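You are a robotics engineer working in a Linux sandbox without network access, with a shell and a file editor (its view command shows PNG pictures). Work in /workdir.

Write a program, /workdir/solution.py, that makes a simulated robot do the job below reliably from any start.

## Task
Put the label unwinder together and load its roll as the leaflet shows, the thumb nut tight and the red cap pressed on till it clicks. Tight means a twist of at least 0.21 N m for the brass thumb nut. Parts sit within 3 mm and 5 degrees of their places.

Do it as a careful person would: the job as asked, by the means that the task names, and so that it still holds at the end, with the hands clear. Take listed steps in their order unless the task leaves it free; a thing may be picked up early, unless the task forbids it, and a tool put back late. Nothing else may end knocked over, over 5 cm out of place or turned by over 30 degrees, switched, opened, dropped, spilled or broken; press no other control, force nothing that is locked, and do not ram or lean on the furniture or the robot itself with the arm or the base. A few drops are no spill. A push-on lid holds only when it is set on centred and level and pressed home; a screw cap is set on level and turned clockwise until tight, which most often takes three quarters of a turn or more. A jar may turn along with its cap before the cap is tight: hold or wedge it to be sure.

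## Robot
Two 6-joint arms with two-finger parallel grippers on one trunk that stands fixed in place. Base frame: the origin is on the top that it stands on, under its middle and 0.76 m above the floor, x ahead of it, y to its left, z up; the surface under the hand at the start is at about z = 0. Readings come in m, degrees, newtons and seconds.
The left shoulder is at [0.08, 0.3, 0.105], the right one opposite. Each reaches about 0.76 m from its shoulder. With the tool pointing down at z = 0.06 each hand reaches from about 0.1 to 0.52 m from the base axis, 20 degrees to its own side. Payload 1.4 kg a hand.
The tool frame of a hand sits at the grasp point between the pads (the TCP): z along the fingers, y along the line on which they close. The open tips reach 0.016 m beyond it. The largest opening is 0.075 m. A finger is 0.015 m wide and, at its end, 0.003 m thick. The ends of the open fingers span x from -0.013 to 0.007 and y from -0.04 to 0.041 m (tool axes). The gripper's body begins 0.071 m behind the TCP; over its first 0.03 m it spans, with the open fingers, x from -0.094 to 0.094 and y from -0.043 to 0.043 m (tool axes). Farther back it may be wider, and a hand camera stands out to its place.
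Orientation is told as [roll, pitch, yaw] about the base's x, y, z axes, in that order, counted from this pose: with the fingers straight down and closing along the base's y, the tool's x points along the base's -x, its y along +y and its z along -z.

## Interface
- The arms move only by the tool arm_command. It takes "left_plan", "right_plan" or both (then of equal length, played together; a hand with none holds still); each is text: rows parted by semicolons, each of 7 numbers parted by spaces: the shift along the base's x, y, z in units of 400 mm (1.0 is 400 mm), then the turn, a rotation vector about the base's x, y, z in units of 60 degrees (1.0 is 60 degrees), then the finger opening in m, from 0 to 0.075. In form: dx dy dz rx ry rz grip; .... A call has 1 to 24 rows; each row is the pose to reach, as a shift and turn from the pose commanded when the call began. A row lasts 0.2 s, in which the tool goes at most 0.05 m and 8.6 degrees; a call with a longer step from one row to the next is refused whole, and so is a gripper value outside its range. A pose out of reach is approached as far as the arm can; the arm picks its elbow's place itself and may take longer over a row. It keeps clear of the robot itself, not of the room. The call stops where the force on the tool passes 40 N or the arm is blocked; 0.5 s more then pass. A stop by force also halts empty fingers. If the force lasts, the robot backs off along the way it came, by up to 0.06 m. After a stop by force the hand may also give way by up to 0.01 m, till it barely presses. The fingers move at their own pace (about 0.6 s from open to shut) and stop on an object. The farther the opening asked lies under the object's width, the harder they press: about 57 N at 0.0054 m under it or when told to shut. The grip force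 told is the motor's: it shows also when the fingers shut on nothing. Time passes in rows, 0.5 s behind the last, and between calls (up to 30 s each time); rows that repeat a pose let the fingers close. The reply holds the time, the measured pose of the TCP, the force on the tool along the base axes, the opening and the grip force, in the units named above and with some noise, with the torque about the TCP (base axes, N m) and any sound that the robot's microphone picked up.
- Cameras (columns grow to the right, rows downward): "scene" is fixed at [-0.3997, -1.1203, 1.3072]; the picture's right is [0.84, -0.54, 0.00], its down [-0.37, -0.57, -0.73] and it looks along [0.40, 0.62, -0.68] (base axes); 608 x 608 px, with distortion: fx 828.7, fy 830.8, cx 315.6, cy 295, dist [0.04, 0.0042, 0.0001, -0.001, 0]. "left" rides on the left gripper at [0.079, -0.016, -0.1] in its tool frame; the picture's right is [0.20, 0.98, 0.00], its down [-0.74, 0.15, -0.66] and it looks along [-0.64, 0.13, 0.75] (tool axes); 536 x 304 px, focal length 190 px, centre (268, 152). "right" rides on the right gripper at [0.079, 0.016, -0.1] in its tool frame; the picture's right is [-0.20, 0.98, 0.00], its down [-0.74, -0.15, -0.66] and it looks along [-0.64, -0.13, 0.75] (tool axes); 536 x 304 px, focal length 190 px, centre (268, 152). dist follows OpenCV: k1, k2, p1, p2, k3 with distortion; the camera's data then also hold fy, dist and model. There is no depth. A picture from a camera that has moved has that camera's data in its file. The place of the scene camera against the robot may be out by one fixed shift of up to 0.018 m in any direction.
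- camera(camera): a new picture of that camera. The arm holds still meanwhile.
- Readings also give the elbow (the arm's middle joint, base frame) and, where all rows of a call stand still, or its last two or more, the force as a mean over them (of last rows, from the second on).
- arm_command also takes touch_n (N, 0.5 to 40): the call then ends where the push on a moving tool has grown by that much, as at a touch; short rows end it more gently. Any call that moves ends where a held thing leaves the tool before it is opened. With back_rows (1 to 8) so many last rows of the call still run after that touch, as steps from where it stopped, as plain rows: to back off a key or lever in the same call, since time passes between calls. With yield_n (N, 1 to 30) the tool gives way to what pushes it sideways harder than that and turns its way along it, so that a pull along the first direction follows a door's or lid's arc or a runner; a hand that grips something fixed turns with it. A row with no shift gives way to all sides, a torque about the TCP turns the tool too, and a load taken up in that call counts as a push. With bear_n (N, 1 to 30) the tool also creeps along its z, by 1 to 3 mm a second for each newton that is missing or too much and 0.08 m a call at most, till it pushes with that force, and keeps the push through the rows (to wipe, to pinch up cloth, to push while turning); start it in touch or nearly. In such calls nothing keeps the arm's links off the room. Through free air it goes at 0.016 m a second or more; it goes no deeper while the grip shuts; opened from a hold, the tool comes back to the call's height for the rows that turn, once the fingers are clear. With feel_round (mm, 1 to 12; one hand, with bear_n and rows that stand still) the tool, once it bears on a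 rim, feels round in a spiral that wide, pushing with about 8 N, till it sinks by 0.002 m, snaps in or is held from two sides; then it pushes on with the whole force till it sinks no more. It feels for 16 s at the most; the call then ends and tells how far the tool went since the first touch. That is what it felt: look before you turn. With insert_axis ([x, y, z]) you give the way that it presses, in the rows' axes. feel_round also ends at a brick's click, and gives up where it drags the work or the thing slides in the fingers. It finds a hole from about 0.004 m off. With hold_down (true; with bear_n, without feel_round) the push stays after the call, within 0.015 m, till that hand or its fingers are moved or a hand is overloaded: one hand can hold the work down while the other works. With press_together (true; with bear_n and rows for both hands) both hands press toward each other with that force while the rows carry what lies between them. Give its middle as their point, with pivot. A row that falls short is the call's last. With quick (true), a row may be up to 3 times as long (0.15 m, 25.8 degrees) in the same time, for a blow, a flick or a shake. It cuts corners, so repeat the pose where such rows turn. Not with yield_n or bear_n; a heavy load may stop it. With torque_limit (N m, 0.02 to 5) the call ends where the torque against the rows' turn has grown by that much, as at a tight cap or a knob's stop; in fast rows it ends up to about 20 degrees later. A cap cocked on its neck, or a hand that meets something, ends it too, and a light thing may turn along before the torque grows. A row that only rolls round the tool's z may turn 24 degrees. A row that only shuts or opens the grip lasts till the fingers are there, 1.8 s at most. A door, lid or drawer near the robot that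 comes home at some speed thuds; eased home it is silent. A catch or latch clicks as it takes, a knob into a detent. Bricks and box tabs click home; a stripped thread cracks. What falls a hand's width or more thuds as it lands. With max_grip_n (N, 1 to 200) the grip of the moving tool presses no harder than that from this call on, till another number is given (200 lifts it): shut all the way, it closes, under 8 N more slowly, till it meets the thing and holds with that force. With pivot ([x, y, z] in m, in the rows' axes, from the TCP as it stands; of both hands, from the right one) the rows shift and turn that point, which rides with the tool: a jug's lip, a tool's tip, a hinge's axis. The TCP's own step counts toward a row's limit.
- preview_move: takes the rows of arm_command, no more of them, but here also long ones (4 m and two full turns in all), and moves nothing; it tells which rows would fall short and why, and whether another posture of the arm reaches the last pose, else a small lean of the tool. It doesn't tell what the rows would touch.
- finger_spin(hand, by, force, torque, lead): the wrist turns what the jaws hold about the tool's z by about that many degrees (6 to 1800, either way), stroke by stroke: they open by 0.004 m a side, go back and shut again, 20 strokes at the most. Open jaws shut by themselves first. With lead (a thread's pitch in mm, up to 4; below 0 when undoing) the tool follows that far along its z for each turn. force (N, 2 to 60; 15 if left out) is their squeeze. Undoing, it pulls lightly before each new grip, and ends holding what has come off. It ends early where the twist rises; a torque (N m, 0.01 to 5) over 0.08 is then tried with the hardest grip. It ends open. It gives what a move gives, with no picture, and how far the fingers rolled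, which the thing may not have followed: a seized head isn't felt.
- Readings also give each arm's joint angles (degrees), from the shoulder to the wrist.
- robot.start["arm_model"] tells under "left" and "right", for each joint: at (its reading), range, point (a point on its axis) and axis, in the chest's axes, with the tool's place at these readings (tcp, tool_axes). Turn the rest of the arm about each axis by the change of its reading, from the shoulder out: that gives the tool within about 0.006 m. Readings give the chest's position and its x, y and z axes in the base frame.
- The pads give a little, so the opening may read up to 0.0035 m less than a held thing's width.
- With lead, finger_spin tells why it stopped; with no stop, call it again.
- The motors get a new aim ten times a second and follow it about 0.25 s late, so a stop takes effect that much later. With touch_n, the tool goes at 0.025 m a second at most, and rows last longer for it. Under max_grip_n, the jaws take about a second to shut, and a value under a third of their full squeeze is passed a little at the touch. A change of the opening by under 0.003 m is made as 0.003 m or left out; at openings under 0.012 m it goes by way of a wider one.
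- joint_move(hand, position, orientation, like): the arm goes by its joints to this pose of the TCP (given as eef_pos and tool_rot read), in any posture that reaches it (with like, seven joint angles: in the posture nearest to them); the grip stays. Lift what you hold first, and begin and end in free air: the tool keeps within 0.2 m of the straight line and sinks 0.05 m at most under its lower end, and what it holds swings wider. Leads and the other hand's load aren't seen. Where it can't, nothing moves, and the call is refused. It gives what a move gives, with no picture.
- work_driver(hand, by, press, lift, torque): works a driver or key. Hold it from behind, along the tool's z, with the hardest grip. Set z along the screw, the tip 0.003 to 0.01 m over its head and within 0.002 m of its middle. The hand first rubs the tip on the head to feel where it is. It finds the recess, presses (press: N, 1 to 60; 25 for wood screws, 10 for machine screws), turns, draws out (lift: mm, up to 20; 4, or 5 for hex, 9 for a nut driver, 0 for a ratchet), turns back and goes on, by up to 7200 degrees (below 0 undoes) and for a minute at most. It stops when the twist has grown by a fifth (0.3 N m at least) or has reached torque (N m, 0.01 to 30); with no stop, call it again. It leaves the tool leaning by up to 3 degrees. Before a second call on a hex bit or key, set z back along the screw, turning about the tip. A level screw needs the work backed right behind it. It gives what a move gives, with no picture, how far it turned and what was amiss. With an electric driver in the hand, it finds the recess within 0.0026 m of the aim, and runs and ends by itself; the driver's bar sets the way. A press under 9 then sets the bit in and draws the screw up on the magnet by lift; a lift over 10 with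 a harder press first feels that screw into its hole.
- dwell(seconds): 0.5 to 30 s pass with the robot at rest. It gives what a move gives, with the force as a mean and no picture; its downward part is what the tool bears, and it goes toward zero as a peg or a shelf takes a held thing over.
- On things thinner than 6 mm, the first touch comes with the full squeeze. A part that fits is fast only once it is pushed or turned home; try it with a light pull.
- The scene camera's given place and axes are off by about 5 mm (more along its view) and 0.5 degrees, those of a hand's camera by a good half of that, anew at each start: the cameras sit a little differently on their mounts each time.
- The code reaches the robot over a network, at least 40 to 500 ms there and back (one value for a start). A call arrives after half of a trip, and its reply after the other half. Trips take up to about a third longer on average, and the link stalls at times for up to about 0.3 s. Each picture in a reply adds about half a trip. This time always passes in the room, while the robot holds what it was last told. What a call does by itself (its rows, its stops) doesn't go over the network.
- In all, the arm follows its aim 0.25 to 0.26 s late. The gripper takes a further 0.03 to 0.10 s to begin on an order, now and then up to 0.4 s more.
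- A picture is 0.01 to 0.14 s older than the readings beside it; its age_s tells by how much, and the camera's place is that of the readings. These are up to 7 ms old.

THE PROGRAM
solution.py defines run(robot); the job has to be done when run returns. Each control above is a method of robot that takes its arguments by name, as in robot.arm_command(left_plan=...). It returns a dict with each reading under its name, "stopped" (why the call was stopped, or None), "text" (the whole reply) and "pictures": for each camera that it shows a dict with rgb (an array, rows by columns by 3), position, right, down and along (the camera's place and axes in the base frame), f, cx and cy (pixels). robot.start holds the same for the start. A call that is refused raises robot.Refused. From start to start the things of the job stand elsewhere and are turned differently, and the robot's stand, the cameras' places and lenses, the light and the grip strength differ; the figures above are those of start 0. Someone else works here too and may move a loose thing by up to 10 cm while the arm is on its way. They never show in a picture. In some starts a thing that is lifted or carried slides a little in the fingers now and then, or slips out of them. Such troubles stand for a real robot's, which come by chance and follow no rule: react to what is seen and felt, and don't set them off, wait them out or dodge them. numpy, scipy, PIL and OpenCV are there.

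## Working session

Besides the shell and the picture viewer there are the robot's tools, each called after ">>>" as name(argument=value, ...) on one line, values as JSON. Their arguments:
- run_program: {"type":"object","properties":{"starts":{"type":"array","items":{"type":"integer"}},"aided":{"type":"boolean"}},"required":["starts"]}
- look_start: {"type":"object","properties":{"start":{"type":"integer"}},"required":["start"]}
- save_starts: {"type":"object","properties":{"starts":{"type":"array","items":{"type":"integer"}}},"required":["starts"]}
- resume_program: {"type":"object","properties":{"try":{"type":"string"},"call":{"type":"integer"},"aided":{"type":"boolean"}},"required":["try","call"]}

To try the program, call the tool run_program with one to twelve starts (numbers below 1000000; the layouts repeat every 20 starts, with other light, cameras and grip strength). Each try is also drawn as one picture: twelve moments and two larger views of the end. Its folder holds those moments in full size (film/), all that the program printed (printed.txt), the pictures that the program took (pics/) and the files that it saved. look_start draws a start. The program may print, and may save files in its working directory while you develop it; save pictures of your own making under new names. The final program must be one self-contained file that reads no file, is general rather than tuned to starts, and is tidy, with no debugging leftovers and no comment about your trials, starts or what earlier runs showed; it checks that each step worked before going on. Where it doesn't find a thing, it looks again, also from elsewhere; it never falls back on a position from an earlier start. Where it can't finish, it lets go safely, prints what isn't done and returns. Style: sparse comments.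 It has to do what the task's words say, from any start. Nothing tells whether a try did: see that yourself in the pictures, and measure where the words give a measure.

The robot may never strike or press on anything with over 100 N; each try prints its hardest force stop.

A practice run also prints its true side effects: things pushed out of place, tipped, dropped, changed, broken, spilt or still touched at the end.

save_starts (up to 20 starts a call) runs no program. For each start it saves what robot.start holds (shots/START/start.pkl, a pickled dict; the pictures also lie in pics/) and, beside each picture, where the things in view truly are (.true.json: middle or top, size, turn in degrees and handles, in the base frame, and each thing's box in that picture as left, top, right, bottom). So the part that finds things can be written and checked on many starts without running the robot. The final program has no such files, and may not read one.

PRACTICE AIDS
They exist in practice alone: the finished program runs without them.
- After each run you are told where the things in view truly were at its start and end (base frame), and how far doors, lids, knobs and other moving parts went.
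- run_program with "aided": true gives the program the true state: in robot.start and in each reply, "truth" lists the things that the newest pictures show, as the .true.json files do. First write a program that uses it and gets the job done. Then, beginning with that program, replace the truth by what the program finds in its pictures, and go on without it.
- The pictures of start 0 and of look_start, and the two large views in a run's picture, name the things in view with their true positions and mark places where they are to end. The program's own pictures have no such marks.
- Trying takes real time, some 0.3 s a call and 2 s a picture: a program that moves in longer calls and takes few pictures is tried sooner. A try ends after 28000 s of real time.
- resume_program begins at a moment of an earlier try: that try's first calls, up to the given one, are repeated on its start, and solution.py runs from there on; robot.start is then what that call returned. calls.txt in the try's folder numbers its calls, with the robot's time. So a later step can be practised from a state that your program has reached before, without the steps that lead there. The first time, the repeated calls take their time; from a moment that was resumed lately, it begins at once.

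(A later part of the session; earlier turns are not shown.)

View /workdir/pics/tmp.png

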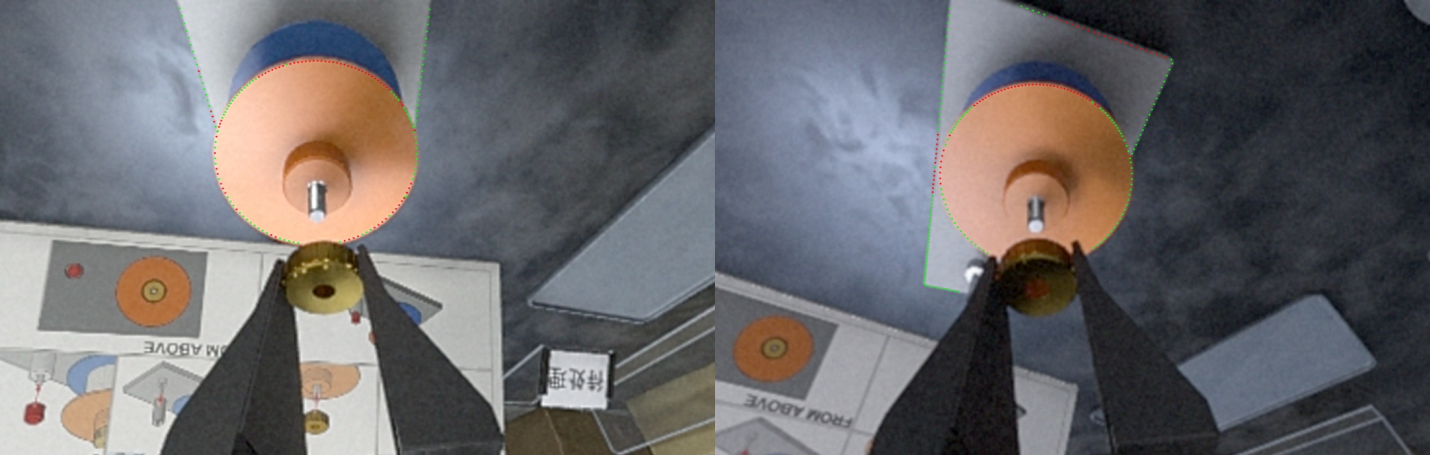

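```bash
cd /workdir/dev && wc -l *.py && cat mk.sh && cat a_core.py b_vision.py
```

```text
   202 a_core.py
   297 b_vision.py
    51 ba.py
   127 c_find.py
   180 d_hand.py
    49 dimfit.py
    17 e1.py
    35 e2.py
    39 e3.py
    20 e4.py
   224 e_job.py
    10 ed.py
    37 exp_lib.py
   498 f_run.py
    40 kin.py
     9 mont.py
    30 off.py
    18 reach.py
    12 reach2.py
    23 replay.py
    17 t1.py
    26 t10.py
    38 t11.py
    16 t12.py
    13 t13.py
    18 t14.py
    17 t15.py
    25 t16.py
    12 t17.py
    11 t18.py
    53 t2.py
    17 t3.py
    18 t4.py
     6 t5.py
    16 t6.py
    34 t7.py
    20 t8.py
    36 t9.py
    18 vis.py
     4 x0.py
     9 x1.py
    40 x2.py
    23 x3.py
    25 x4.py
    16 x5.py
    28 x6.py
     8 x7.py
    15 x8.py
    99 z_dev.py
  2596 total
#!/bin/bash
cd /workdir/dev && cat a_core.py b_vision.py c_find.py d_hand.py e_job.py f_run.py z_dev.py "$@" > ../solution.py && python3 -m py_compile ../solution.py && rm -rf ../__pycache__
"""Assembles the label unwinder: collar, blue flange, roll, orange flange, thumb nut, roller, cap.

The arms' readings are off by degrees, so every hand picture feeds one filter that tracks the joint
errors, the camera mounts and the places of all things from their edges.
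"""
from collections import namedtuple
from contextlib import suppress

import cv2
import numpy as np
from scipy.ndimage import gaussian_filter1d
from scipy.spatial import ConvexHull
from scipy.spatial.transform import Rotation

MM = 0.001
DEG = np.pi / 180
UP = np.array([0.0, 0.0, 1.0])
JOINTS = [0, 1, 3, 4, 5, 6]

PLATE_HALF = np.array([0.1, 0.06])
PLATE_TOP = 0.014
TRAY_FLOOR = 0.004
SPINDLE = np.array([-0.035, 0.0, 0.107])
POST = np.array([0.0688, -0.0204, 0.087])
FOOT_TOP = 0.026


class Setback(Exception):
    """A step that did not work."""


def rot(vector):
    return cv2.Rodrigues(np.asarray(vector, float))[0]


def rotvec(matrix):
    return Rotation.from_matrix(matrix).as_rotvec()


def frame(position=(0, 0, 0), axes=None):
    pose = np.eye(4)
    pose[:3, 3] = position
    if axes is not None:
        pose[:3, :3] = axes
    return pose


def inverse(pose):
    return frame(-pose[:3, 3] @ pose[:3, :3], pose[:3, :3].T)


def apply(pose, points):
    return np.asarray(points) @ pose[:3, :3].T + pose[:3, 3]


def about(point, vector):
    axes = rot(vector)
    return frame(point - axes @ point, axes)


def unit(vectors):
    return vectors / (np.linalg.norm(vectors, axis=-1, keepdims=True) + 1e-12)


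def heading(angle):
    return np.array([np.cos(angle), np.sin(angle), 0.0])


def wrap(angle):
    return (angle + np.pi) % (2 * np.pi) - np.pi


def tool_axes(yaw, lean=0.0, roll=0.0):
    """Fingers down, their tips leaning towards the heading yaw."""
    return rot(UP * yaw) @ rot([0, -lean, 0]) @ rot([roll, 0, 0]) @ np.diag([-1.0, 1.0, -1.0])


class Belief:
    """One Gaussian over all that is estimated."""

    def __init__(self):
        self.mean = np.zeros(0)
        self.cov = np.zeros((0, 0))

    def add(self, sigma, mean=0.0):
        old, new = len(self.mean), len(sigma)
        self.mean = np.pad(self.mean, (0, new))
        self.cov = np.pad(self.cov, (0, new))
        index = np.arange(old, old + new)
        self.reset(index, mean, sigma)
        return index

    def reset(self, index, mean, sigma):
        self.mean[index] = mean
        self.cov[index, :] = 0
        self.cov[:, index] = 0
        self.cov[index, index] = np.square(sigma)

    def loosen(self, index, sigma):
        self.cov[index, index] += np.square(sigma)

    def fade(self, index, keep, sigma):
        self.mean[index] *= keep
        self.cov[index, :] *= keep[:, None]
        self.cov[:, index] *= keep
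        self.loosen(index, sigma * np.sqrt(1 - keep ** 2))

    def sigma(self, index):
        return np.sqrt(self.cov[index, index])


class Chain:
    """The arm's nominal kinematics."""

    def __init__(self, start, side):
        model = start["arm_model"][side]
        chest = frame(start["chest position"], np.array(start["chest axes"], float).T)
        self.zero = np.array(model["at"])[JOINTS] * DEG
        self.limits = np.array(model["range"])[JOINTS] * DEG
        self.points = apply(chest, np.array(model["point"])[JOINTS])
        self.axes = unit(np.array(model["axis"])[JOINTS] @ chest[:3, :3].T)
        self.tool = chest @ frame(model["tcp"], rot(rotvec(np.array(model["tool_axes"]).T)))
        self.root = self.points[0] * [1, 1, 0]

    def forward(self, angles):
        pose, points, axes = np.eye(4), [], []
        for point, axis, change in zip(self.points, self.axes, angles - self.zero):
            points.append(apply(pose, point))
            axes.append(pose[:3, :3] @ axis)
            pose = pose @ about(point, axis * change)
        return pose @ self.tool, np.array(points), np.array(axes)

    def polar(self, position):
        offset = position[:2] - self.root[:2]
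        return np.hypot(*offset), np.arctan2(offset[1], offset[0])

    def solve(self, goal, margin=3 * DEG):
        """Joint angles for the pose, and whether they reach it with that margin to the joints' limits."""
        bearing = self.polar(goal[:3, 3])[1]
        yaw = np.arctan2(-goal[0, 1], goal[1, 1])
        angles = np.array([bearing * self.axes[0, 2], 0.3, 1.4, 1.3, np.pi / 2, wrap(yaw - bearing) * self.axes[5, 2]])
        low, high = self.limits[:, 0] + margin, self.limits[:, 1] - margin
        low[2] = 20 * DEG
        for _ in range(10):
            pose, points, axes = self.forward(angles)
            error = np.r_[goal[:3, 3] - pose[:3, 3], rotvec(goal[:3, :3] @ pose[:3, :3].T)]
            if np.abs(error).max() < 5e-4:
                return angles, True
            jacobian = np.vstack([np.cross(axes, pose[:3, 3] - points).T, axes.T])
            step = np.linalg.solve(jacobian.T @ jacobian + 1e-6 * np.eye(6), jacobian.T @ error)
            angles = np.clip(angles + step / max(1.0, np.abs(step).max() / 0.5), low, high)
        return angles, False


class Posture:
    """A read tool pose with the joint axes about which its errors act."""

    def __init__(self, chain, angles, read):
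        self.angles, self.read = angles, read
        _, self.points, self.axes = chain.forward(angles)
        weight_at = apply(read, [-0.04, 0, -0.12])
        self.levers = np.sum(self.axes * np.cross(weight_at - self.points, -UP), axis=1)


class ArmErrors:
    """The arm's stand, joint offsets, sag under gravity and play, and the camera's mount."""

    PLAY = np.array([0.1, 0.06, 0.05, 0.06, 0.06, 0.1]) * DEG

    def __init__(self, belief, side):
        self.belief = belief
        sign = 1.0 if side == "right" else -1.0
        along = [-0.6431, -0.133 * sign, 0.7542]
        right = [-0.2026 * sign, 0.9793, 0.0]
        axes = rot(rotvec(np.array([right, np.cross(along, right), along]).T))
        self.nominal_mount = frame([0.0786 + 0.0004 * sign, 0.0162 * sign, -0.1004], axes)
        self.offset = belief.add(np.array([0.4, 0.6, 0.5, 2.2, 1.5, 2.0]) * DEG,
                                 np.array([0, 0.4, 0, 0.5, 0, 0]) * DEG)
        self.sag = belief.add(np.array([0, 1, 1, 5, 3, 0]) * DEG, np.array([0, 0.6, 0.3, 2, 0, 0]) * DEG)
        self.play = belief.add(self.PLAY)
        self.mount = belief.add([1.6 * MM] * 3 + [0.3 * DEG] * 3)
        self.stand = belief.add([15 * MM, 5 * MM, 2 * MM, 0.3 * DEG, 0.3 * DEG], [0, 0, 0, 0, -0.5 * DEG])
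        self.index = np.r_[self.offset, self.sag, self.play, self.mount, self.stand]
        self.last_angles = None

    def moved_to(self, angles):
        if self.last_angles is not None:
            keep = 0.9 * np.exp(-np.abs(angles - self.last_angles) / (10 * DEG))
            self.belief.fade(self.play, keep, self.PLAY)
        self.last_angles = angles

    def tool(self, posture, x):
        pose = frame(x[self.stand[:3]]) @ about(posture.points[0], np.r_[x[self.stand[3:]], 0])
        errors = x[self.offset] + x[self.play] + x[self.sag] * posture.levers
        for point, axis, error in zip(posture.points, posture.axes, errors):
            pose = pose @ about(point, axis * error)
        return pose @ posture.read

    def camera(self, x):
        """The camera in the tool frame."""
        shift, turn = x[self.mount[:3]], x[self.mount[3:]]
        return frame(self.nominal_mount[:3, 3] + shift, rot(turn) @ self.nominal_mount[:3, :3])


class Outline:
    """Points on a thing's edges. Polarity 1 is brighter inside, -1 darker inside, 0 either."""

    def __init__(self):
        self.pieces = []

    def add(self, points, tangents, polarity=0, bias=0.2):
        count = len(points)
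        self.pieces.append((points, unit(np.broadcast_to(tangents, (count, 3))), np.full(count, polarity),
                            np.full(count, bias), np.full(count, len(self.pieces))))

    def line(self, start, end, step=2 * MM, **kind):
        start, end = np.asarray(start, float), np.asarray(end, float)
        count = max(2, int(np.linalg.norm(end - start) / step))
        self.add(start + np.outer((np.arange(count) + 0.5) / count, end - start), end - start, **kind)

    def arc(self, centre, radius, middle=0.0, half=np.pi, **kind):
        count = int(np.clip(2 * half * radius / (1.5 * MM), 10, 72))
        angles = middle + half * (2 * (np.arange(count) + 0.5) / count - 1)
        radial = np.c_[np.cos(angles), np.sin(angles), np.zeros(count)]
        self.add(centre + radius * radial, np.cross(UP, radial), **kind)

    def cylinder(self, axis, radius, low, high, eye):
        offset = eye[:2] - axis[:2]
        facing = np.arctan2(offset[1], offset[0])
        half = np.arccos(min(1.0, radius / max(np.hypot(*offset), 1e-6)))
        foot, top = np.r_[axis[:2], low], np.r_[axis[:2], high]
        self.arc(top, radius, facing + np.pi, np.pi - half)
        if half > 0.3 and high - low > 5 * MM:
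            self.arc(top, radius, facing, half, bias=0.4)
            self.arc(foot, radius, facing, half, bias=0.4)
            for sign in (1, -1):
                side = radius * heading(facing + sign * half)
                self.line(foot + side + 2 * MM * UP, top + side - 2 * MM * UP, bias=0.3)
        elif half > 0.3:
            self.arc(top, radius, facing, half, bias=0.8)

    def arrays(self):
        return [np.concatenate(column) for column in zip(*self.pieces)]


class Thing:
    """A rigid thing that lies in the room, sits on another thing or is held by a hand."""

    def __init__(self, belief, name):
        self.belief, self.name = belief, name
        self.index = belief.add(np.zeros(6))
        self.parent, self.anchor = None, None
        self.lost, self.only_seen_from, self.seen_by = True, None, set()

    def put(self, anchor, shift, tilt=0.0, spin=0.0, parent=None):
        self.parent, self.anchor = parent, anchor
        self.lost, self.only_seen_from, self.seen_by = False, None, set()
        self.belief.reset(self.index, 0.0, np.r_[np.broadcast_to(shift, 3), tilt, tilt, spin])

    def lose(self, place):
        self.put(frame(place * [1, 1, 0]), 0.0)
        self.lost = True

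    def local(self, x):
        return self.anchor @ frame(x[self.index[:3]], rot(x[self.index[3:]]))

    def pose(self, x=None):
        x = self.belief.mean if x is None else x
        return self.local(x) if self.parent is None else self.parent.pose(x) @ self.local(x)

    def position(self):
        return self.pose()[:3, 3]

    def confirmed(self, hand=None):
        return not self.lost and (hand.side in self.seen_by if hand else bool(self.seen_by))

    def variables(self):
        return np.r_[self.index, self.parent.index] if isinstance(self.parent, Thing) else self.index


class Part(Thing):
    """Coaxial cylinders (radius, bottom, top), with the origin in the middle of the underside."""

    def __init__(self, belief, name, sections, bore, tint, seat, gripped=0, grip_bottom=0):
        super().__init__(belief, name)
        self.tint, self.seat, self.home, self.taken_from = tint, seat, None, None
        self.solids = [(np.zeros(2), *(np.array(section) * MM)) for section in sections]
        self.bore = bore * MM
        self.radius, self.height = self.solids[0][1], self.solids[-1][3]
        self.width, self.grip_bottom = 2 * self.solids[gripped][1], grip_bottom * MM

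    def looks_right(self, colour, bleached=False):
        """Whether the colours' ratios of red and of blue to green fit the part, perhaps bleached by glare."""
        ratios = np.log((colour[..., [0, 2]] + 5) / (colour[..., [1]] + 5))
        low, high = np.array(self.tint).T
        if bleached:
            low, high = np.minimum(low, -0.1), np.maximum(high, 0.1)
        return ((ratios > low) & (ratios < high)).all(axis=-1)

    def outline(self, eye):
        outline = Outline()
        for solid in self.solids:
            outline.cylinder(*solid, eye)
        if self.bore:
            outline.arc(self.height * UP, self.bore, polarity=-1, bias=0.4)
        return outline


class Base(Thing):
    solids = [(SPINDLE[:2], 3.8 * MM, PLATE_TOP, SPINDLE[2]),
              (POST[:2], 8 * MM, PLATE_TOP, FOOT_TOP),
              (POST[:2], 2.8 * MM, FOOT_TOP, POST[2])]
    corners = np.c_[PLATE_HALF * [[-1, -1], [1, -1], [1, 1], [-1, 1]], np.full(4, PLATE_TOP)]

    def __init__(self, belief):
        super().__init__(belief, "base")
        self.top_flange = None

    def outline(self, eye):
        outline = Outline()
        if self.top_flange:
            _, radius, low, high = self.top_flange.solids[0]
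            outline.cylinder(SPINDLE, radius, low + self.top_flange.seat.rest, high + self.top_flange.seat.rest, eye)
        for start, end in zip(self.corners, np.roll(self.corners, -1, axis=0)):
            side_shows = (eye - start) @ np.cross(end - start, UP) > 0
            outline.line(start, end, step=3 * MM, polarity=1, bias=0.4 if side_shows else 0.12)
        return outline

    def at(self, peg, height):
        return apply(self.pose(), np.r_[peg[:2], height])

    def distance(self, points):
        """How far the points lie outside the plate."""
        outside = np.abs(apply(inverse(self.pose()), points)[..., :2]) - PLATE_HALF
        return np.linalg.norm(np.maximum(outside, 0), axis=-1)


FINGER = np.array([[x, y, z] for x, z, thick in [(-7, 12, 2), (5, 12, 2), (8, 5, 3), (-15, 1, 3), (9, -25, 9),
                                                 (10, -66, 25), (-62, -66, 25)] for y in (0, thick)]) * MM
FINGER_FACES = ConvexHull(FINGER).equations


def behind_cylinder(points, eye, axis, radius, low, high):
    """Whether the sight lines from the points to the eye pass through an upright cylinder."""
    ray = eye - points
    rise = np.where(np.abs(ray[:, 2]) < 1e-9, 1e-9, ray[:, 2])
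    ends = np.sort(np.c_[low - points[:, 2], high - points[:, 2]] / rise[:, None], axis=1)
    first, last = np.maximum(ends[:, 0], 0), np.minimum(ends[:, 1], 1)
    offset = points[:, :2] - axis
    nearest = np.clip(-np.sum(offset * ray[:, :2], axis=1) / np.sum(ray[:, :2] ** 2, axis=1), first, last)
    return (first < last) & (np.linalg.norm(offset + nearest[:, None] * ray[:, :2], axis=1) < radius)


def behind_fingers(points, eye, opening, margin):
    """The same for the two fingers, in the tool frame."""
    hidden = np.zeros(len(points), bool)
    for sign in (1, -1):
        start, end = (np.atleast_2d(p) * [1, sign, 1] - [0, opening / 2, 0] for p in (points, eye))
        out_start, out_end = (p @ FINGER_FACES[:, :3].T + FINGER_FACES[:, 3] - margin for p in (start, end))
        cross = out_start / (out_start - out_end + 1e-12)
        enter = np.where(out_start > 0, np.where(out_end > 0, 2, cross), 0).max(axis=1)
        leave = np.where(out_end > 0, cross, 1).min(axis=1)
        hidden |= enter < leave
    return hidden


class Shot:
    """A hand camera's picture with the readings that go with it."""

    BODY_ROW = 228

    def __init__(self, picture, hand):
        self.hand, self.opening = hand, hand.opening
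        self.rgb = np.asarray(picture["rgb"], np.float32)
        self.focal, self.centre = picture["f"], np.array([picture["cx"], picture["cy"]], float)
        axes = rot(rotvec(np.array([picture[key] for key in ("right", "down", "along")]).T))
        read = frame(picture["position"], axes) @ inverse(hand.errors.nominal_mount)
        self.posture = Posture(hand.chain, hand.angles, read)

    def camera(self, x):
        return self.hand.errors.tool(self.posture, x) @ self.hand.errors.camera(x)

    def view(self, thing, x):
        """The thing's pose in the camera's frame."""
        if thing.parent is self.hand:
            return inverse(self.hand.errors.camera(x)) @ thing.local(x)
        return inverse(self.camera(x)) @ thing.pose(x)

    def pixels(self, points):
        return points[..., :2] / np.maximum(points[..., 2:], 1e-3) * self.focal + self.centre

    def sample(self, pixels, image=None):
        grid = (pixels - 0.5).astype(np.float32)
        return cv2.remap(self.rgb if image is None else image, grid[..., 0], grid[..., 1], cv2.INTER_LINEAR,
                         borderMode=cv2.BORDER_REPLICATE)

    def clear(self, points, x, margin=2 * MM):
        """Whether points in the camera's frame are in the picture and not behind the hand."""
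        pixels = self.pixels(points)
        inside = (points[:, 2] > 0.02) & (pixels > 2.5).all(axis=1) & (pixels[:, 0] < self.rgb.shape[1] - 2.5)
        mount = self.hand.errors.camera(x)
        return inside & (pixels[:, 1] < self.BODY_ROW) & ~behind_fingers(
            apply(mount, points), mount[:3, 3], self.opening, margin)

    def find_edges(self, pixels, normals, polarity, reach):
        """Offsets along the normals to the likeliest edges, and their strengths."""
        step = 0.5
        along = np.arange(-np.ceil(reach) - 2, np.ceil(reach) + 2.1, step)
        grid = pixels[:, None] + along[:, None] * normals[:, None]
        sideways = normals[:, None, ::-1] * [-1, 1]
        profile = sum(self.sample(grid + k * sideways) for k in (-1, 0, 1)) / 3
        slope = gaussian_filter1d(profile, 1.3, axis=1, order=1, mode="nearest") / step
        strength = np.where(polarity[:, None] == 0, np.sqrt(np.mean(slope ** 2, axis=2)),
                            -polarity[:, None] * slope.mean(axis=2))
        middle = strength[:, 1:-1]
        peak = (middle >= strength[:, :-2]) & (middle > strength[:, 2:]) & (np.abs(along[1:-1]) <= reach + 0.5)
        rating = np.where(peak, middle * np.exp(-(along[1:-1] / reach) ** 2), 0)
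        rows, best = np.arange(len(pixels)), rating.argmax(axis=1) + 1
        before, top, after = (strength[rows, best + k] for k in (-1, 0, 1))
        offset = along[best] + step * np.clip((before - after) / (2 * (before - 2 * top + after) - 1e-9), -1, 1)
        return offset, np.where(rating.max(axis=1) > 0, top, 0)


class Trace:
    """A thing's visible edge points in one picture and where the picture has them."""

    def __init__(self, shot, thing, others, x, reach):
        self.shot, self.thing = shot, thing
        view = shot.view(thing, x)
        columns = thing.outline(inverse(view)[:3, 3]).arrays()
        points = apply(view, columns[0])
        seen = shot.clear(points, x, -0.7 * MM if thing.parent is shot.hand else 2 * MM)
        for other in others:
            to_other = inverse(shot.view(other, x))
            grow = -0.3 * MM if thing in (other, other.parent) else 1.2 * MM
            for axis, radius, low, high in other.solids:
                seen &= ~behind_cylinder(apply(to_other, points), to_other[:3, 3], axis, radius + grow,
                                         low + 0.2 * MM, high - 0.2 * MM)
        self.share = seen.mean()
        self.points, tangents, polarity, self.bias, self.group = (column[seen] for column in columns)
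        pixels = shot.pixels(points[seen])
        direction = unit(shot.pixels(apply(view, self.points + tangents * 1e-4)) - pixels)
        self.normals = direction[:, ::-1] * [-1, 1]
        offset, self.strength = (shot.find_edges(pixels, self.normals, polarity, reach) if seen.any()
                                 else np.zeros((2, 0)))
        self.found = pixels + offset[:, None] * self.normals

    def misses(self, x):
        pixels = self.shot.pixels(apply(self.shot.view(self.thing, x), self.points))
        return np.sum((self.found - pixels) * self.normals, axis=1)

    def support(self, x):
        """The share of the visible points that lie on an edge."""
        good = (np.abs(self.misses(x)) < 0.9) & (self.strength > 2)
        return good.mean() if len(good) >= 12 else 0.0

    def normal_equations(self, x, index, reach):
        misses = self.misses(x)
        jacobian = np.zeros((len(misses), len(index)))
        for column, variable in enumerate(index):
            nudged = x.copy()
            nudged[variable] += 1e-6
            jacobian[:, column] = (misses - self.misses(nudged)) / 1e-6
        variance = 0.3 ** 2 + (2.5 / np.maximum(self.strength, 0.1)) ** 2 + (reach / 8) ** 2
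        weight = (self.strength > 1.5) / variance / (1 + (misses / max(0.6, reach / 3)) ** 2)
        table = np.c_[jacobian, misses]
        moments = table.T @ (table * weight[:, None])
        for group in np.unique(self.group):
            # All points of one edge share an unknown bias, which is taken out here.
            rows = self.group == group
            total = weight[rows] @ table[rows]
            moments -= np.outer(total, total) / (weight[rows].sum() + 1 / self.bias[rows][0] ** 2)
        return moments[:-1, :-1], moments[:-1, -1]


class Fit:
    """The update of the belief that fits a thing's outline to a picture."""

    def __init__(self, belief, shot, thing, others, reach, guess=None):
        self.belief = belief
        index = np.r_[shot.hand.errors.index, thing.variables()]
        prior, x = belief.cov[np.ix_(index, index)], belief.mean if guess is None else guess
        reaches = [reach]
        while reaches[-1] > 1.6:
            reaches.append(max(1.5, reaches[-1] * 0.65))
        for reach in reaches + [1.5]:
            self.trace = Trace(shot, thing, others, x, reach)
            for _ in range(2):
                information, pull = self.trace.normal_equations(x, index, reach)
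                pull = pull + information @ (x - belief.mean)[index]
                shrink = np.linalg.inv(np.eye(len(index)) + information @ prior)
                x = belief.mean + belief.cov[:, index] @ shrink @ pull
        self.x = x
        self.cov = belief.cov - belief.cov[:, index] @ shrink @ information @ belief.cov[index]
        self.surprise = float(np.sqrt(max(0.0, (shrink @ pull) @ prior @ (shrink @ pull))))
        self.support, self.share = self.trace.support(x), self.trace.share

    def accept(self):
        self.belief.mean, self.belief.cov = self.x.copy(), (self.cov + self.cov.T) / 2
```

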